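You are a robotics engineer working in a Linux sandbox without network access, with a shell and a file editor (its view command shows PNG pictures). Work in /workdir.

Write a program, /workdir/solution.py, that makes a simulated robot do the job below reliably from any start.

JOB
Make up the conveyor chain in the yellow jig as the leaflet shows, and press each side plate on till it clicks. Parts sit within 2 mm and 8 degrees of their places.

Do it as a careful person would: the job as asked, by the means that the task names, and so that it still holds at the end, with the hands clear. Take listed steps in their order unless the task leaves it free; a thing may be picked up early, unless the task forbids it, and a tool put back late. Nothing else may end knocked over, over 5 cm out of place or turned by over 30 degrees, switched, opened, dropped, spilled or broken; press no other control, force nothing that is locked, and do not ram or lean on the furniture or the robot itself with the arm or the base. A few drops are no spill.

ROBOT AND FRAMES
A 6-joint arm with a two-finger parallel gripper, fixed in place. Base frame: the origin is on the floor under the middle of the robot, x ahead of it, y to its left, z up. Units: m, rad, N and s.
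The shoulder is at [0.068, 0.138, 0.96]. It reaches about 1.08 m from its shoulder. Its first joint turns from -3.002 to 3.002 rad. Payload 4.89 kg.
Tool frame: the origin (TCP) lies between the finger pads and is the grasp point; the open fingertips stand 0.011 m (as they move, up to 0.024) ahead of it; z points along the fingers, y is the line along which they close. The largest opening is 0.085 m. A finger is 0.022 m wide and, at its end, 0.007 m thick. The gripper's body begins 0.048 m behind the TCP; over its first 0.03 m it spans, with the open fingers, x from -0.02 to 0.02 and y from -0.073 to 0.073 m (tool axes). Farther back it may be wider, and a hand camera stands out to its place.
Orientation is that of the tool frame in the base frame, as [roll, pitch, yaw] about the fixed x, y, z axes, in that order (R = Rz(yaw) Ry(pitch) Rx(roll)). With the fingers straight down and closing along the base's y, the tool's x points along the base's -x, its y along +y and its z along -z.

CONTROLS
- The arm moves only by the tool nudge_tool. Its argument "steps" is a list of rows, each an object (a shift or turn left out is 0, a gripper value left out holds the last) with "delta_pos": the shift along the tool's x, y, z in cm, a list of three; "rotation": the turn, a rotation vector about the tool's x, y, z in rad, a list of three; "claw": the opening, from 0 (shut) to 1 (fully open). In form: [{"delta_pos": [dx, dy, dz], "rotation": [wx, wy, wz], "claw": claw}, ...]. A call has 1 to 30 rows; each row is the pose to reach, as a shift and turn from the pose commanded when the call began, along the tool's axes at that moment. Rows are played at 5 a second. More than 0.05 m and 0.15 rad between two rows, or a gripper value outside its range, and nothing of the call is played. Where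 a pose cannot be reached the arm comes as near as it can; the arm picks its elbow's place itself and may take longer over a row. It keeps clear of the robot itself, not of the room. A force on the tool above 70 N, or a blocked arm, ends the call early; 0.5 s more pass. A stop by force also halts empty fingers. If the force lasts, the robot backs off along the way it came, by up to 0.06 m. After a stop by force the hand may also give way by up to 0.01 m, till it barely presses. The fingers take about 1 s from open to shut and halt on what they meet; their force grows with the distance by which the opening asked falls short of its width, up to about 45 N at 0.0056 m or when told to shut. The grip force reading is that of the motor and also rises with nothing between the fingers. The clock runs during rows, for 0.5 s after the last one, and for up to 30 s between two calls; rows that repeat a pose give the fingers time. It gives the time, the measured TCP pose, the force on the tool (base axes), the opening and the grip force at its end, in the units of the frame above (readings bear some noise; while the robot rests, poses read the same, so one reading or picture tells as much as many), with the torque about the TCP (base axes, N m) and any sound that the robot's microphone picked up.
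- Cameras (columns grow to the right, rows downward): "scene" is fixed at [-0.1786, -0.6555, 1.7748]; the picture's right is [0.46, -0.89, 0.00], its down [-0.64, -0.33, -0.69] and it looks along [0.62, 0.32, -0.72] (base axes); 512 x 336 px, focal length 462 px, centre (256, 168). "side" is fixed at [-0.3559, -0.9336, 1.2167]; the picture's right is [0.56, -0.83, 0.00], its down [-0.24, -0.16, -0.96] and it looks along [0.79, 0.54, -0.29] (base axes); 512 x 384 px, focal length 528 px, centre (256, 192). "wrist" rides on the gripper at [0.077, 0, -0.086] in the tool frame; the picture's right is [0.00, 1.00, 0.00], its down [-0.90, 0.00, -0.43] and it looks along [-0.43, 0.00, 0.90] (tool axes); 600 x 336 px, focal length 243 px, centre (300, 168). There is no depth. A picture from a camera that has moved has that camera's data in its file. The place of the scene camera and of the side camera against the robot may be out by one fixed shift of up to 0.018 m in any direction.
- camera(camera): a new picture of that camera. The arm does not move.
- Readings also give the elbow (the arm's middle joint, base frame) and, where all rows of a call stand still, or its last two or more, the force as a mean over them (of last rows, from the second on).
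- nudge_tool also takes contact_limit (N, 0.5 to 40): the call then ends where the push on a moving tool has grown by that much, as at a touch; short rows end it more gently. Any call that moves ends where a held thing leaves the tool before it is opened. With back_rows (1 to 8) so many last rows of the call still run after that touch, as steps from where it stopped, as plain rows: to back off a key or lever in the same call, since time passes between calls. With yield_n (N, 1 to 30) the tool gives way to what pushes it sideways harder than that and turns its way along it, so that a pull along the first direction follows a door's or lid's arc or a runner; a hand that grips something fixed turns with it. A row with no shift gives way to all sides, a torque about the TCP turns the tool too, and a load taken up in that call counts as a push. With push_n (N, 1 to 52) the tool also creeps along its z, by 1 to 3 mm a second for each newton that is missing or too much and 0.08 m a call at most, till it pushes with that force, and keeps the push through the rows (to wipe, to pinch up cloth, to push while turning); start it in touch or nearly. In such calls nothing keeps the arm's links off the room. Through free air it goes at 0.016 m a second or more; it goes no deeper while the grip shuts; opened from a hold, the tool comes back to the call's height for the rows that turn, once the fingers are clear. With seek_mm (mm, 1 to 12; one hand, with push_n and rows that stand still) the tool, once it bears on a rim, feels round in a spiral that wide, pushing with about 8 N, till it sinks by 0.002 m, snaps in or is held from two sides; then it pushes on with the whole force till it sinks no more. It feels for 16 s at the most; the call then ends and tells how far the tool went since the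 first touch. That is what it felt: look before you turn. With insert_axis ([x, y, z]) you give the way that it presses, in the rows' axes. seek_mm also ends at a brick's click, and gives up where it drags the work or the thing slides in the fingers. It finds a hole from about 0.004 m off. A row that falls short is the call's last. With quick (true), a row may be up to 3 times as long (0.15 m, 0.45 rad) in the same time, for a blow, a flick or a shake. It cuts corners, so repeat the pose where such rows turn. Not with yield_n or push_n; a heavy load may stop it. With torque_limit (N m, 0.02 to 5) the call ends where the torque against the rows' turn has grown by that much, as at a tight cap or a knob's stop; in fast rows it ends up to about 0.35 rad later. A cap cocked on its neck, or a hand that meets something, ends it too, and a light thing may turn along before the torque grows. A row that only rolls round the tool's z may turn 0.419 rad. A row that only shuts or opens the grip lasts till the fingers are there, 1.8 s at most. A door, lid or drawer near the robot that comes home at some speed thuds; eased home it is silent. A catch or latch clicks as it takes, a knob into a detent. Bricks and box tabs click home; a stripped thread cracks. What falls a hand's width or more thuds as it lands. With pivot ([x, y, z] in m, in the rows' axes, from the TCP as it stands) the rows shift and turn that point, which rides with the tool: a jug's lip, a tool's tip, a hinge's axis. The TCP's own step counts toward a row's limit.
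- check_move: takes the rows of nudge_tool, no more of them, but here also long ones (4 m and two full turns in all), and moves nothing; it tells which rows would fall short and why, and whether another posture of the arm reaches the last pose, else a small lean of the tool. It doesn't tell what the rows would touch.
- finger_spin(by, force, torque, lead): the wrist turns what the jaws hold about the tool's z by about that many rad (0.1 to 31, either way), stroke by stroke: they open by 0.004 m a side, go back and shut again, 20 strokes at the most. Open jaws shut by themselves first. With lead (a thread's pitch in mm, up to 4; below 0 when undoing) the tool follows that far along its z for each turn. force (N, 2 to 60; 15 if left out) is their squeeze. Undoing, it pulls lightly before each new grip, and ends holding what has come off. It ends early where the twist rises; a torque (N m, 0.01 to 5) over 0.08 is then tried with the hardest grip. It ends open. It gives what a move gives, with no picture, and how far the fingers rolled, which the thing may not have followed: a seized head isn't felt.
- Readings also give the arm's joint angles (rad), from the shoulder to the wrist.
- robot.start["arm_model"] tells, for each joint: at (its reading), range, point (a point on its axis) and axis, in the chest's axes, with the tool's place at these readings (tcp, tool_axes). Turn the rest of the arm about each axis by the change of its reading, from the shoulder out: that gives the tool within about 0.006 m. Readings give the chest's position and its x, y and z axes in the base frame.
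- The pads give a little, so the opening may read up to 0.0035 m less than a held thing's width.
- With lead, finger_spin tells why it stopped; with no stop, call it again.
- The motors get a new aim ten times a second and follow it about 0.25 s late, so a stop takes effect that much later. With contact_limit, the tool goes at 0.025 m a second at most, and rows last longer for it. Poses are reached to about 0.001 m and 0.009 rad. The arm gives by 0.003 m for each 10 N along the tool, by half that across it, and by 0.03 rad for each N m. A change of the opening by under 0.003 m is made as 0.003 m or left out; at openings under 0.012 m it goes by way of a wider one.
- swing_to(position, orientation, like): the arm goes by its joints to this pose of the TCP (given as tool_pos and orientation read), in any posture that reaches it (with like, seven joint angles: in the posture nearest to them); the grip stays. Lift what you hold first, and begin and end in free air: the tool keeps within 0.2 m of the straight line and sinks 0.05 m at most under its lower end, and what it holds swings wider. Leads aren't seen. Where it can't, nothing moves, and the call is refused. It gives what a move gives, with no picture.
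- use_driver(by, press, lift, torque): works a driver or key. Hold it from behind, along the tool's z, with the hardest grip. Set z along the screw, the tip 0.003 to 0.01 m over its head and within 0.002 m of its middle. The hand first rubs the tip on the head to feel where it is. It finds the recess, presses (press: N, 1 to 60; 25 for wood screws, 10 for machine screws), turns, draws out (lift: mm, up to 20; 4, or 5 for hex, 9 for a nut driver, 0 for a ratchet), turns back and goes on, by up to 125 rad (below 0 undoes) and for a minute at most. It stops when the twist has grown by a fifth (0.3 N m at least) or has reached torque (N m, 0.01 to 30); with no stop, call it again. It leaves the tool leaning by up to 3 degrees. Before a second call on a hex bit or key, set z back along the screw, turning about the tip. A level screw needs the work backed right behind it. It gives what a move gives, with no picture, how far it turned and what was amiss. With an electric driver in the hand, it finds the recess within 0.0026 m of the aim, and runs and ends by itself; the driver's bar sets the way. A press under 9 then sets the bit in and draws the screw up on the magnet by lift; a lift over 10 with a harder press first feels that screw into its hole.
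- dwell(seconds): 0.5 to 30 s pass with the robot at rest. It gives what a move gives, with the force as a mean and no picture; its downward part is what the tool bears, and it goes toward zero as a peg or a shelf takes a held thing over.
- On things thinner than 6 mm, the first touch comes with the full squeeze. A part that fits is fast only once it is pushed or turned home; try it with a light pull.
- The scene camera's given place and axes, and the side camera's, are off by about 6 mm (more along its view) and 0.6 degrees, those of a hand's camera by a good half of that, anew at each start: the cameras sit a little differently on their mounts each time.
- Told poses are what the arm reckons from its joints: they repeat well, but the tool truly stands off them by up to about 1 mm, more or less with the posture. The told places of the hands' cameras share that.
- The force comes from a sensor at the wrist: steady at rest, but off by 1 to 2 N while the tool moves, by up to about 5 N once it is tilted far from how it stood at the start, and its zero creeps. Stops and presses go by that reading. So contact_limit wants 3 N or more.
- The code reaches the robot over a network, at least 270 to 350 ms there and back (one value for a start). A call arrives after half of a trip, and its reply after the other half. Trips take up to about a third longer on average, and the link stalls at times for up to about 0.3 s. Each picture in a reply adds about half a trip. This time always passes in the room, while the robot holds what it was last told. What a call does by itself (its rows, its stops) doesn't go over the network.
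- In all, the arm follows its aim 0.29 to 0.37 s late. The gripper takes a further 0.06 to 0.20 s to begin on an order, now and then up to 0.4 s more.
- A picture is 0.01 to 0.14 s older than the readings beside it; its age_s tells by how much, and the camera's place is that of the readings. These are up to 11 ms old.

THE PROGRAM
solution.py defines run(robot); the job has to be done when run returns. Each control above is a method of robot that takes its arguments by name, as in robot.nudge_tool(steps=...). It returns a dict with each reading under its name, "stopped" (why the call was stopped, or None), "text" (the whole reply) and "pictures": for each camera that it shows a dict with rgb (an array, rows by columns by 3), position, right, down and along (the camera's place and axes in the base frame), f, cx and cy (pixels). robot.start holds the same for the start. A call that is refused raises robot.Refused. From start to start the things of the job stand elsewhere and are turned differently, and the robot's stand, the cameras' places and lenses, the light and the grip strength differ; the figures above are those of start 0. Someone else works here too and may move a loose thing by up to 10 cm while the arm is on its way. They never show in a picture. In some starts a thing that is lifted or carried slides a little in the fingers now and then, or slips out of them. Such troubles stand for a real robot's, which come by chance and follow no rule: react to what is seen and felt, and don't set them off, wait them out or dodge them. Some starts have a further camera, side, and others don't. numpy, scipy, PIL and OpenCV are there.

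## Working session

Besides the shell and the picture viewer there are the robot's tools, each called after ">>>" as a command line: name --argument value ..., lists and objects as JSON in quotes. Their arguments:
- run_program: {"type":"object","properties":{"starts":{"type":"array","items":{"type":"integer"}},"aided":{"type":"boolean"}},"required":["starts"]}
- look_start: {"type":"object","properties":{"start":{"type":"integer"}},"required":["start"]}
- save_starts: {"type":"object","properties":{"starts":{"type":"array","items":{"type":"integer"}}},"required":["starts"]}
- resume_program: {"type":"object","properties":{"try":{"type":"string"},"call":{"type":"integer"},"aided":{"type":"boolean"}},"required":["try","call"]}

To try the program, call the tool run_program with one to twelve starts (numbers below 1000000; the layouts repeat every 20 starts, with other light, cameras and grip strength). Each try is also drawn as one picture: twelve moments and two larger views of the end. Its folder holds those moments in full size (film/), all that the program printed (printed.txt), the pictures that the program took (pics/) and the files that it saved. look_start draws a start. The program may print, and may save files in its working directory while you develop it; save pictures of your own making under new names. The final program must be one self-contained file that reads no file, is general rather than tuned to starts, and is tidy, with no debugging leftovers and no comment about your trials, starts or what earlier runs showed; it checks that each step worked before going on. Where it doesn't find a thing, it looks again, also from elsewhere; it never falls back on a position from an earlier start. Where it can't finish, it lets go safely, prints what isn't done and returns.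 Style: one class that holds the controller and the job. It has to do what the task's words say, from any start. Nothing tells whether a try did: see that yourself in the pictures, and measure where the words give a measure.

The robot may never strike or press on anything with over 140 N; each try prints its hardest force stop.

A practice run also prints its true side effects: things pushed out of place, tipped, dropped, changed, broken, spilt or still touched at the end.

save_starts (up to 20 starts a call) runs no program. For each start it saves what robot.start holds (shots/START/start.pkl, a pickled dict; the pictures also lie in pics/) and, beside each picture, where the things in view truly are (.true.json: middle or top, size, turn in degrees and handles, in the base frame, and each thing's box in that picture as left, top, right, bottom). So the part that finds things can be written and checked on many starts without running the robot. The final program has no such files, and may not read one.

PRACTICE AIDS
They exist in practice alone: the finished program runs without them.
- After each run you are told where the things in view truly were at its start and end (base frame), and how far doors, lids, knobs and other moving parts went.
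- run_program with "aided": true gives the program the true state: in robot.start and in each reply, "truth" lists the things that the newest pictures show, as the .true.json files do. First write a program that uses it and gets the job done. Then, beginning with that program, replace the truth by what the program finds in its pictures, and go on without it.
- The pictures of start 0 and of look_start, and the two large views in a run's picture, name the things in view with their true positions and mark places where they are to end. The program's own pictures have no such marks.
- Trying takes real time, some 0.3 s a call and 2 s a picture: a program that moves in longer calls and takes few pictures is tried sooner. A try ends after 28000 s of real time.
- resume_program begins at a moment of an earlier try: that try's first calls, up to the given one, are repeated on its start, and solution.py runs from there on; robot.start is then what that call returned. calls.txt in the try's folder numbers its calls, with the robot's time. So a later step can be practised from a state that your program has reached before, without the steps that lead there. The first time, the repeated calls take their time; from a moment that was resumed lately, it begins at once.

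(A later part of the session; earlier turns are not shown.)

>>> run_program --starts '[50,51,54,55,56,57,58,59]' --aided true

```text
start 50: the program ran to its end; ended at 662 s after 334 calls; force stops 0; side effects: none; picture: runs/022_start50/film.png
truly, at the start (base frame, m): chain jig middle [0.403, 0.728, 0.757], turned -45.0 degrees; pin link middle [0.129, 0.82, 0.775], turned -52.0 degrees; pin link middle [0.196, 0.872, 0.775], turned -52.0 degrees; pin link middle [0.263, 0.924, 0.775], turned -52.0 degrees; roller link middle [0.204, 0.67, 0.75], turned -98.0 degrees; roller link middle [0.174, 0.975, 0.762], turned -52.0 degrees; roller link middle [0.471, 0.386, 0.75], turned -174.0 degrees; roller link middle [0.658, 0.495, 0.762], turned -45.0 degrees; side plate middle [0.498, 0.47, 0.766], turned -45.0 degrees; side plate middle [0.559, 0.53, 0.766], turned -45.0 degrees; side plate middle [0.619, 0.591, 0.766], turned -45.0 degrees; parts board middle [0.59, 0.499, 0.752], turned -45.0 degrees
truly, at the end (base frame, m): chain jig middle [0.403, 0.728, 0.757], turned -45.0 degrees; pin link middle [0.349, 0.782, 0.77], turned -45.0 degrees; pin link middle [0.457, 0.675, 0.77], turned -45.0 degrees; pin link middle [0.403, 0.729, 0.77], turned -45.0 degrees; roller link middle [0.322, 0.809, 0.768], turned -45.0 degrees; roller link middle [0.376, 0.756, 0.768], turned 136.0 degrees; roller link middle [0.43, 0.702, 0.768], turned -45.0 degrees; roller link middle [0.484, 0.648, 0.768], turned 134.0 degrees; side plate middle [0.457, 0.675, 0.779], turned 135.0 degrees; side plate middle [0.349, 0.782, 0.779], turned 135.0 degrees; side plate middle [0.403, 0.729, 0.779], turned 135.0 degrees; parts board middle [0.59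, 0.499, 0.752], turned -45.0 degrees; chain leaflet middle [0.618, 0.982, 0.873], turned -52.0 degrees; parts board middle [0.169, 0.908, 0.75], turned -52.0 degrees
pin link slipped out of the fingers.
The chain is made up and all side plates clicked.

start 51: the program ran to its end; ended at 572 s after 305 calls; force stops 0; side effects: none; picture: runs/022_start51/film.png
truly, at the start (base frame, m): chain jig middle [0.474, 0.516, 0.757], turned -45.0 degrees; pin link middle [0.21, 0.631, 0.775], turned -46.0 degrees; pin link middle [0.272, 0.689, 0.775], turned -46.0 degrees; pin link middle [0.333, 0.748, 0.775], turned -46.0 degrees; roller link middle [0.091, 0.698, 0.762], turned -101.0 degrees; roller link middle [0.238, 0.789, 0.762], turned -46.0 degrees; roller link middle [0.762, 0.192, 0.75], turned 21.0 degrees; roller link middle [0.718, 0.275, 0.762], turned -46.0 degrees; side plate middle [0.559, 0.253, 0.766], turned -46.0 degrees; side plate middle [0.62, 0.312, 0.766], turned -46.0 degrees; side plate middle [0.681, 0.371, 0.766], turned -46.0 degrees; parts board middle [0.651, 0.28, 0.752], turned -46.0 degrees
truly, at the end (base frame, m): chain jig middle [0.474, 0.516, 0.757], turned -45.0 degrees; pin link middle [0.42, 0.57, 0.77], turned -45.0 degrees; pin link middle [0.473, 0.516, 0.77], turned -45.0 degrees; pin link middle [0.528, 0.463, 0.77], turned -45.0 degrees; roller link middle [0.501, 0.49, 0.768], turned 136.0 degrees; roller link middle [0.447, 0.543, 0.768], turned 134.0 degrees; roller link middle [0.554, 0.436, 0.768], turned -46.0 degrees; roller link middle [0.393, 0.597, 0.768], turned 135.0 degrees; side plate middle [0.528, 0.463, 0.779], turned -45.0 degrees; side plate middle [0.42, 0.57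, 0.779], turned 135.0 degrees; side plate middle [0.473, 0.516, 0.779], turned -45.0 degrees; parts board middle [0.651, 0.28, 0.752], turned -46.0 degrees; chain leaflet middle [0.736, 0.721, 0.873], turned -54.0 degrees; parts board middle [0.24, 0.722, 0.75], turned -46.0 degrees
The chain is made up and all side plates clicked.

start 54: the program ran to its end; ended at 577 s after 318 calls; force stops 0; side effects: none; picture: runs/022_start54/film.png
truly, at the start (base frame, m): chain jig middle [0.438, 0.481, 0.757], turned -45.0 degrees; pin link middle [0.17, 0.592, 0.775], turned -47.0 degrees; pin link middle [0.232, 0.65, 0.775], turned -47.0 degrees; pin link middle [0.295, 0.708, 0.775], turned -47.0 degrees; roller link middle [0.224, 0.546, 0.75], turned -149.0 degrees; roller link middle [0.201, 0.75, 0.762], turned -47.0 degrees; roller link middle [0.434, 0.288, 0.75], turned 63.0 degrees; roller link middle [0.692, 0.247, 0.762], turned -41.0 degrees; side plate middle [0.535, 0.212, 0.766], turned -41.0 degrees; side plate middle [0.591, 0.276, 0.766], turned -41.0 degrees; side plate middle [0.647, 0.34, 0.766], turned -41.0 degrees; parts board middle [0.625, 0.246, 0.752], turned -41.0 degrees
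truly, at the end (base frame, m): chain jig middle [0.438, 0.481, 0.757], turned -45.0 degrees; pin link middle [0.385, 0.535, 0.77], turned -45.0 degrees; pin link middle [0.439, 0.481, 0.77], turned -45.0 degrees; pin link middle [0.493, 0.427, 0.77], turned -45.0 degrees; roller link middle [0.412, 0.508, 0.768], turned 135.0 degrees; roller link middle [0.466, 0.455, 0.768], turned 135.0 degrees; roller link middle [0.358, 0.562, 0.768], turned 136.0 degrees; roller link middle [0.519, 0.4, 0.768], turned -46.0 degrees; side plate middle [0.493, 0.427, 0.779], turned -45.0 degrees; side plate middle [0.439, 0.481, 0.779], turned -45.0 degrees; side plate middle [0.385, 0.535, 0.779], turned 135.0 degrees; parts board middle [0.625, 0.246, 0.752], turned -41.0 degrees; chain leaflet middle [0.694, 0.685, 0.873], turned -34.0 degrees; parts board middle [0.202, 0.683, 0.75], turned -47.0 degrees
The chain is made up and all side plates clicked.

start 55: the program ran to its end; ended at 555 s after 311 calls; force stops 0; side effects: none; picture: runs/022_start55/film.png
truly, at the start (base frame, m): chain jig middle [0.438, 0.339, 0.757], turned -45.0 degrees; pin link middle [0.149, 0.46, 0.775], turned -57.0 degrees; pin link middle [0.221, 0.506, 0.775], turned -57.0 degrees; pin link middle [0.292, 0.552, 0.775], turned -57.0 degrees; roller link middle [0.11, 0.38, 0.75], turned 67.0 degrees; roller link middle [0.207, 0.61, 0.762], turned -57.0 degrees; roller link middle [0.694, 0.28, 0.75], turned 113.0 degrees; roller link middle [0.69, 0.11, 0.762], turned -43.0 degrees; side plate middle [0.532, 0.08, 0.766], turned -43.0 degrees; side plate middle [0.59, 0.142, 0.766], turned -43.0 degrees; side plate middle [0.648, 0.204, 0.766], turned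 -43.0 degrees; parts board middle [0.622, 0.112, 0.752], turned -43.0 degrees
truly, at the end (base frame, m): chain jig middle [0.438, 0.339, 0.757], turned -45.0 degrees; pin link middle [0.385, 0.393, 0.77], turned -45.0 degrees; pin link middle [0.493, 0.285, 0.77], turned -45.0 degrees; pin link middle [0.439, 0.34, 0.77], turned -45.0 degrees; roller link middle [0.465, 0.312, 0.768], turned -45.0 degrees; roller link middle [0.412, 0.367, 0.768], turned 135.0 degrees; roller link middle [0.357, 0.42, 0.768], turned -45.0 degrees; roller link middle [0.52, 0.259, 0.768], turned -45.0 degrees; side plate middle [0.493, 0.285, 0.779], turned -45.0 degrees; side plate middle [0.385, 0.393, 0.779], turned -45.0 degrees; side plate middle [0.439, 0.34, 0.779], turned -45.0 degrees; parts board middle [0.622, 0.112, 0.752], turned -43.0 degrees; chain leaflet middle [0.657, 0.567, 0.873], turned -49.0 degrees
The chain is made up and all side plates clicked.

start 56: the program ran to its end; ended at 861 s after 457 calls; force stops 0; side effects: none; picture: runs/022_start56/film.png
truly, at the start (base frame, m): chain jig middle [0.587, -0.403, 0.757], turned -135.0 degrees; pin link middle [0.686, -0.146, 0.775], turned -131.0 degrees; pin link middle [0.75, -0.202, 0.775], turned -131.0 degrees; pin link middle [0.814, -0.258, 0.775], turned -131.0 degrees; roller link middle [0.717, -0.054, 0.762], turned 3.0 degrees; roller link middle [0.846, -0.16, 0.762], turned -131.0 degrees; roller link middle [0.378, -0.455, 0.75], turned -74.0 degrees; roller link middle [0.322, -0.653, 0.762], turned -139.0 degrees; side plate middle [0.309, -0.492, 0.766], turned -139.0 degrees; side plate middle [0.364, -0.557, 0.766], turned -139.0 degrees; side plate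 middle [0.42, -0.621, 0.766], turned -139.0 degrees
truly, at the end (base frame, m): chain jig middle [0.587, -0.403, 0.757], turned -135.0 degrees; pin link middle [0.641, -0.349, 0.77], turned -135.0 degrees; pin link middle [0.587, -0.403, 0.77], turned -135.0 degrees; pin link middle [0.533, -0.457, 0.77], turned -135.0 degrees; roller link middle [0.668, -0.322, 0.768], turned -134.0 degrees; roller link middle [0.614, -0.376, 0.768], turned 44.0 degrees; roller link middle [0.56, -0.43, 0.768], turned -134.0 degrees; roller link middle [0.506, -0.484, 0.768], turned -136.0 degrees; side plate middle [0.533, -0.457, 0.779], turned -135.0 degrees; side plate middle [0.641, -0.349, 0.779], turned 45.0 degrees; side plate middle [0.587, -0.403, 0.779], turned -135.0 degrees; parts board middle [0.33, -0.586, 0.752], turned -139.0 degrees; chain leaflet middle [0.84, -0.614, 0.873], turned -134.0 degrees; parts board middle [0.779, -0.168, 0.75], turned -131.0 degrees
roller link is no longer where it was seen.
roller link slipped out of the fingers.
roller link slipped out of the fingers.
roller link slipped out of the fingers.
Setback: something is in the fingers' way at the roller link
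roller link slipped out of the fingers.
The chain is made up and all side plates clicked.

start 57: the program ran to its end; ended at 506 s after 233 calls; force stops 0; side effects: none; picture: runs/022_start57/film.png
truly, at the start (base frame, m): chain jig middle [0.474, 0.445, 0.757], turned -45.0 degrees; pin link middle [0.198, 0.571, 0.775], turned -51.0 degrees; pin link middle [0.265, 0.624, 0.775], turned -51.0 degrees; pin link middle [0.331, 0.677, 0.775], turned -51.0 degrees; roller link middle [0.119, 0.711, 0.757], turned -4.0 degrees; roller link middle [0.24, 0.726, 0.762], turned -51.0 degrees; roller link middle [0.495, 0.16, 0.75], turned 146.0 degrees; roller link middle [0.737, 0.204, 0.762], turned -46.0 degrees; side plate middle [0.578, 0.181, 0.766], turned -46.0 degrees; side plate middle [0.639, 0.24, 0.766], turned -46.0 degrees; side plate middle [0.699, 0.3, 0.766], turned -46.0 degrees; parts board middle [0.236, 0.659, 0.75], turned -51.0 degrees
truly, at the end (base frame, m): chain jig middle [0.474, 0.445, 0.757], turned -45.0 degrees; pin link middle [0.312, 0.469, 0.746], turned 104.0 degrees; pin link middle [0.265, 0.624, 0.775], turned -51.0 degrees; pin link middle [0.331, 0.677, 0.775], turned -51.0 degrees; roller link middle [0.119, 0.711, 0.757], turned -4.0 degrees; roller link middle [0.24, 0.726, 0.762], turned -51.0 degrees; roller link middle [0.495, 0.16, 0.75], turned 146.0 degrees; roller link middle [0.737, 0.204, 0.762], turned -46.0 degrees; side plate middle [0.578, 0.181, 0.766], turned -46.0 degrees; side plate middle [0.639, 0.24, 0.766], turned -46.0 degrees; side plate middle [0.699, 0.3, 0.766], turned -46.0 degrees; parts board middle [0.236, 0.659, 0.75], turned -51.0 degrees; chain leaflet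 middle [0.709, 0.657, 0.873], turned -60.0 degrees; parts board middle [0.67, 0.208, 0.752], turned -46.0 degrees
pin link slipped out of the fingers.
pin link lies out of reach.
pin link lies out of reach.
pin link lies out of reach.
pin link lies out of reach.
pin link lies out of reach.
pin link lies out of reach.
pin link lies out of reach.
pin link lies out of reach.
pin link lies out of reach.
pin link lies out of reach.
pin link lies out of reach.
pin link lies out of reach.
pin link lies out of reach.
pin link lies out of reach.
pin link lies out of reach.
pin link lies out of reach.
pin link lies out of reach.
pin link lies out of reach.
pin link lies out of reach.
Stopped, as a pin link could not be laid in its place. Not d

start 58: the program ran to its end; ended at 633 s after 349 calls; force stops 0; side effects: none; picture: runs/022_start58/film.png
truly, at the start (base frame, m): chain jig middle [0.474, 0.446, 0.757], turned -45.0 degrees; pin link middle [0.219, 0.554, 0.775], turned -45.0 degrees; pin link middle [0.28, 0.614, 0.775], turned -45.0 degrees; pin link middle [0.34, 0.673, 0.775], turned -45.0 degrees; roller link middle [0.103, 0.633, 0.762], turned -82.0 degrees; roller link middle [0.245, 0.713, 0.762], turned -45.0 degrees; roller link middle [0.652, 0.393, 0.75], turned 177.0 degrees; roller link middle [0.727, 0.208, 0.762], turned -42.0 degrees; side plate middle [0.57, 0.176, 0.766], turned -42.0 degrees; side plate middle [0.627, 0.239, 0.766], turned -42.0 degrees; side plate middle [0.684, 0.301, 0.766], turned -42.0 degrees; parts board middle [0.248, 0.646, 0.75], turned -45.0 degrees
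truly, at the end (base frame, m): chain jig middle [0.474, 0.446, 0.757], turned -45.0 degrees; pin link middle [0.419, 0.5, 0.77], turned -45.0 degrees; pin link middle [0.474, 0.446, 0.77], turned -45.0 degrees; pin link middle [0.528, 0.392, 0.77], turned -45.0 degrees; roller link middle [0.501, 0.419, 0.768], turned 135.0 degrees; roller link middle [0.447, 0.473, 0.768], turned 136.0 degrees; roller link middle [0.393, 0.527, 0.768], turned -45.0 degrees; roller link middle [0.555, 0.365, 0.768], turned -46.0 degrees; side plate middle [0.528, 0.392, 0.779], turned -45.0 degrees; side plate middle [0.474, 0.446, 0.779], turned -45.0 degrees; side plate middle [0.419, 0.5, 0.779], turned -45.0 degrees; parts board middle [0.66, 0.208, 0.752], turned -42.0 degrees; chain leaflet middle [0.693, 0.668, 0.873], turned -54.0 degrees; parts board middle [0.248, 0.646, 0.75], turned -45.0 degrees
roller link slipped out of the fingers.
The chain is made up and all side plates clicked.

start 59: the program ran to its end; ended at 772 s after 410 calls; force stops 0; side effects: none; picture: runs/022_start59/film.png
truly, at the start (base frame, m): chain jig middle [0.474, 0.446, 0.757], turned -45.0 degrees; pin link middle [0.216, 0.541, 0.775], turned -45.0 degrees; pin link middle [0.276, 0.601, 0.775], turned -45.0 degrees; pin link middle [0.336, 0.661, 0.775], turned -45.0 degrees; roller link middle [0.139, 0.719, 0.75], turned 112.0 degrees; roller link middle [0.24, 0.7, 0.762], turned -45.0 degrees; roller link middle [0.582, 0.455, 0.75], turned -103.0 degrees; roller link middle [0.74, 0.217, 0.762], turned -28.0 degrees; side plate middle [0.595, 0.145, 0.766], turned -28.0 degrees; side plate middle [0.634, 0.221, 0.766], turned -28.0 degrees; side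 plate middle [0.674, 0.296, 0.766], turned -28.0 degrees; parts board middle [0.244, 0.633, 0.75], turned -45.0 degrees
truly, at the end (base frame, m): chain jig middle [0.474, 0.446, 0.757], turned -45.0 degrees; pin link middle [0.42, 0.5, 0.77], turned -45.0 degrees; pin link middle [0.474, 0.446, 0.77], turned -45.0 degrees; pin link middle [0.528, 0.392, 0.77], turned -45.0 degrees; roller link middle [0.501, 0.419, 0.768], turned -45.0 degrees; roller link middle [0.447, 0.473, 0.768], turned 136.0 degrees; roller link middle [0.393, 0.527, 0.768], turned -45.0 degrees; roller link middle [0.555, 0.365, 0.768], turned 134.0 degrees; side plate middle [0.528, 0.392, 0.779], turned -45.0 degrees; side plate middle [0.474, 0.446, 0.779], turned -45.0 degrees; side plate middle [0.42, 0.5, 0.779], turned -45.0 degrees; parts board middle [0.674, 0.2, 0.752], turned -28.0 degrees; chain leaflet middle [0.714, 0.66, 0.873], turned -57.0 degrees; parts board middle [0.244, 0.633, 0.75], turned -45.0 degrees
roller link slipped out of the fingers.
fingers missed the roller link.
The chain is made up and all side plates clicked.
```

```bash
cd /workdir/dev && python rep.py 022; cat ../runs/022*/dbg.txt | grep ' short' | sed 's/  */ /g' | awk '{print length($0), $0}' | sort -n | tail -3 | cut -c1-200
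```

```text
022_start50 jigq 0.97 spots 10.0 ev 54.34 chk 0.74 sit 0.76 nan snap [30, 30, 30]
     S | dn !slipped | | | dn | | | | | | END The chain is made up and all side plates clicked.
022_start51 jigq 0.94 spots 10.0 ev 57.46 chk 0.79 sit 0.76 nan snap [30, 15, 30]
     S | | | | | | | | | | END The chain is made up and all side plates clicked.
022_start54 jigq 0.92 spots 10.0 ev 54.48 chk 0.79 sit 0.75 nan snap [30, 15, 30]
     S | | | | | | | | | | END The chain is made up and all side plates clicked.
022_start55 jigq 0.97 spots 10.0 ev 56.69 chk 0.75 sit 0.73 nan snap [30, 15, 15]
     S | | held#46T | | | | | | | | END The chain is made up and all side plates clicked.
022_start56 jigq 0.97 spots 10.0 ev 54.5 chk 0.04 sit 0.71 nan snap [30, 30, 30]
     S | held#29T | | !longer 0 S !slipped !slipped 0 S t90 dn !slipped !way dn | | !slipped t90 dn | | held#122T | | | END The chain is made up and all side plates clicked.
022_start57 jigq 0.92 spots 10.0 ev 27.54 chk 0.64 sit nan 0.28 snap []
     S !slipped WRONG#38 !reach WRONG#42 !reach WRONG#46 !reach WRONG#50 !reach WRONG#54 !reach WRONG#58 !reach WRONG#62 !reach WRONG#66 !reach WRONG#70 !reach WRONG#74 !reach WRONG#78 !reach WRONG#82 !reach WRONG#86 !reach WRONG#90 !reach WRONG#94 !reach WRONG#98 !reach WRONG#102 !reach WRONG#106 !reach WRONG#110 !reach END Stopped, as a pin link could not be laid in its place. Not done: p
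022_start58 jigq 0.92 spots 10.0 ev 55.2 chk 0.7 sit 0.72 nan snap [15, 30, 30]
     S | | | !slipped | | | | | | | END The chain is made up and all side plates clicked.
022_start59 jigq 0.96 spots 10.0 ev 45.7 chk 0.59 sit 0.67 0.22 snap [30, 30, 30]
     S | | seek | | | !slipped t90 dn R0 !missed 0 S | | | | | END The chain is made up and all side plates clicked.
60  short 36.90 [ 198.19 276.69 -108.84 -13.55 19.22 -40.44] []
60  short 38.10 [ 198.19 276.69 -108.84 -13.55 19.22 -40.44] []
60  short 39.40 [ 198.08 276.75 -108.89 -13.55 19.22 -40.44] []
```

```bash
cd /workdir && wc -l dev/main.py && sed -n 1,380p dev/main.py
```

```text
1003 dev/main.py
"""Makes up the conveyor chain in its jig: pin links, then roller links, then side plates.

Lengths are in mm and poses are 4 x 4 matrices in the base frame. A part's frame lies in the middle
of its underside, x along it. The jig's frame lies in the middle of its top, y away from the robot.
"""
from collections import namedtuple
from itertools import product
from types import SimpleNamespace

import cv2
import numpy as np
from numpy.linalg import inv, norm
from scipy.ndimage import gaussian_filter1d
from scipy.spatial.transform import Rotation

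PIN, ROLLER, PLATE = "pin link", "roller link", "side plate"
PITCH = 38.1
HALF = PITCH / 2
HOLE_RADIUS = 3.2

# Parts as upright round-ended prisms: middle x, half the straight length, radius, bottom, top.
SOLIDS = {
    PIN: [(0, HALF, 9, 0, 3), (-HALF, 0, 2.85, 3, 30), (HALF, 0, 2.85, 3, 30)],
    ROLLER: [(0, HALF, 9, 16.7, 19), (0, HALF, 9, 0, 2.3), (-HALF, 0, 10.8, 3, 16), (HALF, 0, 10.8, 3, 16)],
    PLATE: [(0, HALF, 9, 0, 3)],
}
FACE_HEIGHT = {PIN: 3, ROLLER: 19, PLATE: 3}

# Ways in which a part may lie (kind, roll, pitch): upright, toppled, propped. Face up, all look like a side plate.
RESTS = [
    [(PLATE, 0, 0)],
    [(PLATE, 0.45, 0), (PLATE, 0, 0.3), (ROLLER, 1.57, 0), (PIN, 1.78, 0)],
    [(PLATE, 0.9, 0), (PLATE, 0, 0.6), (ROLLER, 1.1, 0), (ROLLER, 1.57, 0.3), (PIN, 1.2, 0), (PIN, 1.78, 0.3),
     (PIN, 2.2, 0)],
]

# Grips, the one for fitting first: turn of the jaws, width, height of the pinch, the fingers' depth past it,
# and whether the fingers fit there too snugly to lean or shift.
Grip = namedtuple("Grip", "turn width height depth snug", defaults=[False])
ACROSS, ALONG, BY_FACES = (0, 0, 0), (0, 0, np.pi / 2), (np.pi / 2, 0, 0)
GRIPS = {
    PIN: [Grip(ALONG, 44, 18, 8, snug=True), Grip(ALONG, 44, 24, 8), Grip(ALONG, 56, 1.5, 3),
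          Grip(ACROSS, 18, 1.5, 3), Grip(BY_FACES, 3, 1.5, 3, snug=True)],
    ROLLER: [Grip(ACROSS, 18, 9.5, 8, snug=True), Grip(ALONG, 60, 9.5, 8), Grip(BY_FACES, 19, 9.5, 3)],
    PLATE: [Grip(ACROSS, 18, 1.5, 5), Grip(ALONG, 56, 1.5, 3), Grip(BY_FACES, 3, 1.5, 0)],
}

# The leaflet's order, with places in pitches along the jig, and the heights at which parts enter and sit.
STEPS = [(PIN, -2), (PIN, 0), (PIN, 2), (ROLLER, -3), (ROLLER, -1), (ROLLER, 1), (ROLLER, 3),
         (PLATE, -2), (PLATE, 0), (PLATE, 2)]
ENTRY = {PIN: 0, ROLLER: 28, PLATE: 28}
HOME = {PIN: -3, ROLLER: 0, PLATE: 19}
ENGAGED = {PIN: 1.3, ROLLER: 5, PLATE: 3.5}
LEAST_QUALITY = {PIN: 0.57, ROLLER: 0.53, PLATE: 0.68}
LEAST_EVIDENCE, AMPLE_EVIDENCE = 16, 45
PRESS_TRAVEL = 2.3

JIG_TOP = (316.3, 66.3)
JIG_HEIGHT = 18
POCKET = (57.1, 19.0)
OVER_PARTS, OVER_PINS = 23, 42
CARRY_LANE = 75
LOOK_HEIGHT = 85
SURVEY_HEIGHT = 215
PATIENCE = 20

OPEN = 85
MAX_ROWS = 30
FINGER_HALF_WIDTH = 11
HAND_BODY = [*product((-20, 20), (-65, 0, 65), [-50]), *product([100], (-50, 0, 50), [-80])]
HAND_LENGTH, WRIST_LENGTH, WRIST_OFFSET = 242, 100, 134
MAX_STRETCH, MAX_ROLL = 800, 2.95

UP = np.array([0.0, 0.0, 1.0])
DOWNWARD = np.diag([1.0, -1.0, -1.0, 1.0])
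FIXED = 1e-5
DARK = 0.85


# ---------------------------------------------------------------- geometry

def frame(xyz=(0, 0, 0), turn=(0, 0, 0)):
    pose = np.eye(4)
    pose[:3, :3] = Rotation.from_rotvec(turn).as_matrix()
    pose[:3, 3] = xyz
    return pose


def rotvec(pose):
    return Rotation.from_matrix(pose[:3, :3]).as_rotvec()


def apply(pose, points):
    return np.asarray(points) @ pose[:3, :3].T + pose[:3, 3]


def raised(pose, by):
    return frame(by * UP) @ pose


def heading(pose):
    return np.arctan2(pose[1, 0], pose[0, 0])


def tilt(pose):
    return np.arccos(np.clip(pose[2, 2], -1, 1))


def wrap(angle):
    return (angle + np.pi) % (2 * np.pi) - np.pi


def lattice(*axes):
    return np.array(list(product(*axes)), float)


def tip_reach(opening):
    """How far the fingertips stand ahead of the TCP at this opening."""
    return np.sqrt(57.5 ** 2 - (opening / 2 - 5.5) ** 2) - 33.3


def rim(middle, half, radius, z):
    """Points and tangents round a level cut through a prism."""
    count = 36 if radius > 5 else 16
    angle = (np.arange(count) + 0.5) * 2 * np.pi / count
    out = np.c_[np.cos(angle), np.sin(angle), np.zeros(count)]
    x = np.sign(out[:, 0]) * half
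    if half:
        out = np.r_[out, np.repeat([[0, 1, 0], [0, -1, 0]], 18, axis=0)]
        x = np.r_[x, np.tile(np.linspace(-half, half, 18), 2)]
    return out * radius + np.outer(x + middle, (1, 0, 0)) + z * UP, np.cross(UP, out)


def shell(kind, pose, margin=0.0):
    """For each prism of a part, points whose convex hull encloses it."""
    return [apply(pose, np.vstack([rim(middle, half, radius + margin, z)[0] for z in (low, high)]))
            for middle, half, radius, low, high in SOLIDS[kind]]


def part_outline(kind, eye):
    """Points and tangents on the edges of a part that show from eye, all in the part's frame."""
    from_above = eye[2] > 0.5 * norm(eye)
    near_face = FACE_HEIGHT[kind] if eye[2] > 0 else 0
    lines = [] if kind == PIN else [rim(x, 0, HOLE_RADIUS, near_face) for x in (-HALF, HALF)]
    for middle, half, radius, low, high in SOLIDS[kind]:
        lines += [rim(middle, half, radius, z) for z in ([high] if from_above else [high, low])]
        if not half:
            bearing = np.arctan2(eye[1], eye[0] - middle)
            spread = np.arccos(min(1, radius / np.hypot(eye[0] - middle, eye[1])))
            axis = lattice([middle], [0], np.arange(low + 1, high, 2))
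            for angle in (bearing - spread, bearing + spread):
                lines.append((axis + radius * np.array([np.cos(angle), np.sin(angle), 0]), [UP] * len(axis)))
    points, tangents = (np.vstack(column) for column in zip(*lines))
    rays = (eye - points) / norm(eye - points, axis=1, keepdims=True)
    x, y, z = (points[:, None] + rays[:, None] * np.arange(0.7, 50, 1.2)[:, None]).T
    seen = np.ones(len(points), bool)
    for middle, half, radius, low, high in SOLIDS[kind]:
        within = np.maximum(abs(x - middle) - half, 0) ** 2 + y ** 2 < (radius - 0.03) ** 2
        seen &= ~(within & (z > low) & (z < high)).any(0)
    return points[seen], tangents[seen]


def jig_outline(eye):
    """Points and tangents on the pockets' edges, and on those of the top that stand against the bench."""
    points, tangents = [], []
    for x, size in [(-2 * PITCH, POCKET), (0, POCKET), (2 * PITCH, POCKET), (0, JIG_TOP)]:
        for out in np.array([[1, 0, 0], [0, 1, 0], [-1, 0, 0], [0, -1, 0]]):
            along = np.cross(UP, out)
            middle = (x, 0, 0) + out * abs(out[:2] @ size) / 2
            reach = abs(along[:2] @ size) / 2 - 4
            if size is POCKET or (middle - eye) @ out > 0.6 * eye[2]:
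                for step in np.linspace(-reach, reach, 4 + int(reach / 4)):
                    points.append(middle + step * along)
                    tangents.append(along if size is POCKET else -along)
    return np.array(points), np.array(tangents)


# ---------------------------------------------------------------- pictures

def make_view(picture):
    axes = np.array([picture["right"], picture["down"], picture["along"]]).T
    eye = frame(np.multiply(picture["position"], 1000), rotvec(axes))
    rgb = np.float32(picture["rgb"])
    logs = np.log(cv2.GaussianBlur(rgb, (0, 0), 1.0) + 8)
    red, blue = logs[..., 0] - logs[..., 1], logs[..., 2] - logs[..., 1]
    return SimpleNamespace(
        told=eye, eye=eye, f=picture["f"], centre=np.array([picture["cx"], picture["cy"]]) - 0.5,
        rgb=rgb, tone=np.sqrt(128 * rgb), light=np.median(rgb[:200, :, 1]), red=red, blue=blue,
        tint=-0.38 * red - 0.92 * blue)  # higher on green, wood and yellow than on steel


def project(view, points):
    local = apply(inv(view.eye), points)
    return local[..., :2] / np.maximum(local[..., 2:], 1.0) * view.f + view.centre


def slopes(view, pixels):
    """The rays through these pixels, scaled to sink by 1."""
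    rays = np.c_[(pixels - view.centre) / view.f, np.ones(len(pixels))] @ view.eye[:3, :3].T
    return rays / np.maximum(-rays[:, 2:], 0.01)


def cast(view, points, z):
    """Where the rays through these points meet the level z."""
    rays = points - view.eye[:3, 3]
    return view.eye[:2, 3] + rays[..., :2] * (z - view.eye[2, 3]) / rays[..., 2:]


def sample(image, pixels):
    if pixels.ndim == 2:
        return sample(image, pixels[None])[0]
    return cv2.remap(image, np.float32(pixels), None, cv2.INTER_LINEAR, borderMode=cv2.BORDER_REPLICATE)


def typical(views, layer, points):
    """The median of a layer of the views at these points."""
    pixels = [(view, project(view, points)) for view in views]
    return np.median(np.concatenate([sample(getattr(view, layer), at)[sample(view.clear, at) > 0.99]
                                     for view, at in pixels]))


def paint(mask, view, bodies, value):
    for points in bodies:
        cv2.fillConvexPoly(mask, cv2.convexHull(np.int32(project(view, points).round())), value)


def clear_of_hand(view, opening):
    """Mask of the wrist picture without its border and the fingers."""
    clear = np.zeros(view.rgb.shape[:2], np.float32)
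    clear[4:-16, 4:-4] = 1
    links = [((-12, 12), (-0.3, 9), (-40, 1)), ((-12, 12), (3, 20), (-45, -13)), ((-20, 20), (-4, 45), (-62, -36))]
    for link, side in product(links, (-1, 1)):
        corners = (lattice(*link) + (0, opening / 2, tip_reach(opening))) * (1, side, 1)
        paint(clear, view, [apply(view.tool, corners)], 0)
    return clear


def ignore_edges(view, kind, pose):
    """Masks the edges of a known part, so that they are not taken for another's."""
    points = part_outline(kind, (inv(pose) @ view.eye)[:3, 3])[0]
    for pixel in np.int32(project(view, apply(pose, points)).round()):
        cv2.circle(view.clear, pixel.tolist(), 2, 0, -1)


def bare_ground(view, grey):
    """Mask of the bench, the boards and the jig where nothing lies on them."""
    coloured = (view.tint > grey + 0.04) & (view.rgb[..., 1] > 0.3 * view.light) & (view.clear > 0)
    labels = cv2.connectedComponents(np.uint8(coloured), connectivity=4)[1]
    return np.float32(labels == 1 + np.bincount(labels.ravel(), minlength=2)[1:].argmax())


def bench_top(view, redness):
    """Mask of the bench's top with all that is on it: the hull of the ground that is about as green."""
    bare = np.uint8(view.ground * (view.red < redness + 0.07))
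    points = cv2.findNonZero(cv2.morphologyEx(bare, cv2.MORPH_OPEN, np.ones((7, 7))))
    top = np.zeros_like(view.ground)
    return top if points is None else cv2.fillConvexPoly(top, cv2.convexHull(points), 1)


def obstructed(points, views):
    """The share of these points through which no view shows bare ground."""
    return 1 - np.max([sample(view.ground, project(view, points)) for view in views], axis=0).mean()


def spot_jig(view):
    """Rough pose of the most jig-like yellow patch that shows in full; its length gives its distance."""
    best, least = None, 0.4
    for level in (-0.35, -0.45, -0.55, -0.7, -0.85):
        yellow = (view.blue < level) & (abs(view.red - 0.2) < 0.27) & (view.rgb[..., 0] > 90)
        for contour in cv2.findContours(np.uint8(yellow), cv2.RETR_EXTERNAL, cv2.CHAIN_APPROX_NONE)[0]:
            if cv2.contourArea(contour) < 200 or not sample(view.clear, contour[:, 0]).all():
                continue
            shape = np.float32(1000 * slopes(view, contour[:, 0])[:, :2])
            middle, (length, width), angle = cv2.minAreaRect(shape)
            if length < width:
                length, width, angle = width, length, angle + 90
            place = view.eye[:3, 3] + np.r_[middle, -1000] * (JIG_TOP[0] + 4) / length
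            misfit = abs(4.4 * width / length - 1) + 1 - cv2.contourArea(shape) / max(length * width, 1)
            if misfit < least and norm(middle) < 1900 and norm(place[:2]) < 1100 and place[2] > 500:
                best, least = frame(place, np.radians(angle) * UP), misfit
    if best is not None and best[:2, 1] @ best[:2, 3] < 0:
        best = best @ frame(turn=np.pi * UP)
    return best


def spot_parts(view, z):
    """Place and darkness of each part-sized island in the bare ground."""
    covered = np.uint8(view.bench * (1 - view.ground))
    count, labels = cv2.connectedComponents(cv2.morphologyEx(covered, cv2.MORPH_OPEN, np.ones((4, 4))))
    for island in (np.uint8(labels == label) for label in range(1, count)):
        shore = cv2.dilate(island, np.ones((9, 9))) > cv2.dilate(island, np.ones((5, 5)))
        contour = cv2.findContours(island, cv2.RETR_EXTERNAL, cv2.CHAIN_APPROX_NONE)[0][0]
        shape = view.eye[:3, 3] + slopes(view, contour[:, 0]) * (view.eye[2, 3] - z)
        area = cv2.contourArea(np.float32(shape[:, :2]))
        if 300 < area < 6000 and view.ground[shore].mean() > 0.6 and view.clear[shore].all():
            if view.red[island > 0].max() < 0.6:
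                yield shape.mean(0), np.median(view.rgb[..., 1][island > 0]) < DARK * view.light


def find_edges(view, image, pose, outline, span):
    """Pairs the points of an outline with the likeliest edges within span pixels across it."""
    points, tangents = outline
    at = project(view, apply(pose, points))
    along = project(view, apply(pose, points + 0.1 * tangents)) - at
    normals = np.c_[-along[:, 1], along[:, 0]] / (norm(along, axis=1, keepdims=True) + 1e-12)
    steps = np.arange(-span - 2, span + 2.01, 0.25)
    profiles = sample(image, at[:, None] + normals[:, None] * steps[:, None])
    slope = 4 * gaussian_filter1d(profiles, 2.5, axis=1, order=1)[:, 8:-8]
    if slope.ndim == 3:
        slope = norm(slope, axis=2)
    steps, before, here, after = steps[9:-9], slope[:, :-2], slope[:, 1:-1], slope[:, 2:]
    peaks = np.where((here > before) & (here >= after) & (here > 3), here, 0)
    pick = np.arange(len(at)), (peaks * np.exp(-1.4 * (steps / span) ** 2)).argmax(1)
    between = np.clip((before - after)[pick] / ((before - 2 * here + after)[pick] - 1e-9), -2, 2) / 8
    clear = sample(view.clear, at) > 0.99
    return SimpleNamespace(view=view, points=points[clear], normals=normals[clear], strength=peaks[pick][clear],
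                           pixels=(at + normals * (steps[pick[1]] + between)[:, None])[clear])


def edge_errors(edge_sets, pose):
    return np.concatenate([((project(e.view, apply(pose, e.points)) - e.pixels) * e.normals).sum(1)
                           for e in edge_sets])


def robust_step(errors, weight, scale, slack, strayed=0.0):
    """One Gauss-Newton step on errors(x) that discounts outliers, with strayed + x held to about slack."""
    step = np.zeros(len(slack))
    stiffness = 1 / np.square(slack)
    base = errors(step)
    jacobian = np.array([errors(probe) - base for probe in 1e-4 * np.eye(len(step))]).T / 1e-4
    for _ in range(5):
        weighted = jacobian.T * (weight / (1 + ((base + jacobian @ step) / scale) ** 2))
        step = -np.linalg.solve(weighted @ jacobian + np.diag(stiffness), weighted @ base + stiffness * strayed)
    return step, base + jacobian @ step


def fit_part(kind, guess, views, slack, spans=(5, 4, 3, 2, 1.5, 1.5)):
    """Fits a part's edges to the views. quality is the share of them found, evidence grows with their number."""
    pose = guess
    for span in spans:
        edges = [find_edges(view, view.tone, pose, part_outline(kind, (inv(pose) @ view.eye)[:3, 3]), span)
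                 for view in views]
        weight = np.minimum(np.concatenate([e.strength for e in edges]) / 10, 1)
        strayed = inv(guess) @ pose
        step, left = robust_step(lambda x: edge_errors(edges, pose @ frame(x[:3], x[3:])), weight,
                                 max(0.4, span / 4), slack, np.r_[strayed[:3, 3], rotvec(strayed)])
        pose = pose @ frame(step[:3], step[3:])
    close = np.exp(-left ** 2)
    return SimpleNamespace(kind=kind, pose=pose, quality=weight @ close / max(len(close), 1),
                           evidence=(np.minimum(weight / 0.6, 1) * close - 0.4).sum() / len(views))


def face_points(kind):
    return lattice(range(-12, 13, 6), (-6, 0, 6), [FACE_HEIGHT[kind]])


def search(views, spot, rests):
    """For each (kind, roll, pitch), the pose near spot whose outline suits the views best.

    The views are laid flat at the spot's level, where edge directions are correlated with the outline's.
    """
    cell, size = 1.5, 30
    axis = np.arange(-2 * size, 2 * size + 1) * cell
    plane = spot + np.stack(np.meshgrid(axis, axis, 0), -1)[:, :, 0]
    near = axis[abs(axis) < 35]
    places = spot + lattice(near, near, range(-27, 34, 3)).reshape(len(near), -1, 3)
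    fields = []
    for view in views:
        pixels = project(view, plane)
        tone = cv2.GaussianBlur(sample(view.tone, pixels), (0, 0), 0.6)
        edge = ((np.gradient(tone, axis=1) + 1j * np.gradient(tone, axis=0)) ** 2).sum(2)
        edge /= abs(edge) + 150
        field = np.dstack([edge.real, edge.imag, -sample(view.ground, pixels)]) * sample(view.clear, pixels)[..., None]
        fields.append((view, np.float32(field), np.float32((cast(view, places, spot[2]) - spot[:2]) / cell + size)))

    def cells(flat):
        return tuple(np.clip(np.int32(((flat - spot[:2]) / cell).round()) + size, 0, 2 * size).T[::-1])

    def best_place(kind, pose):
        score = 0
```

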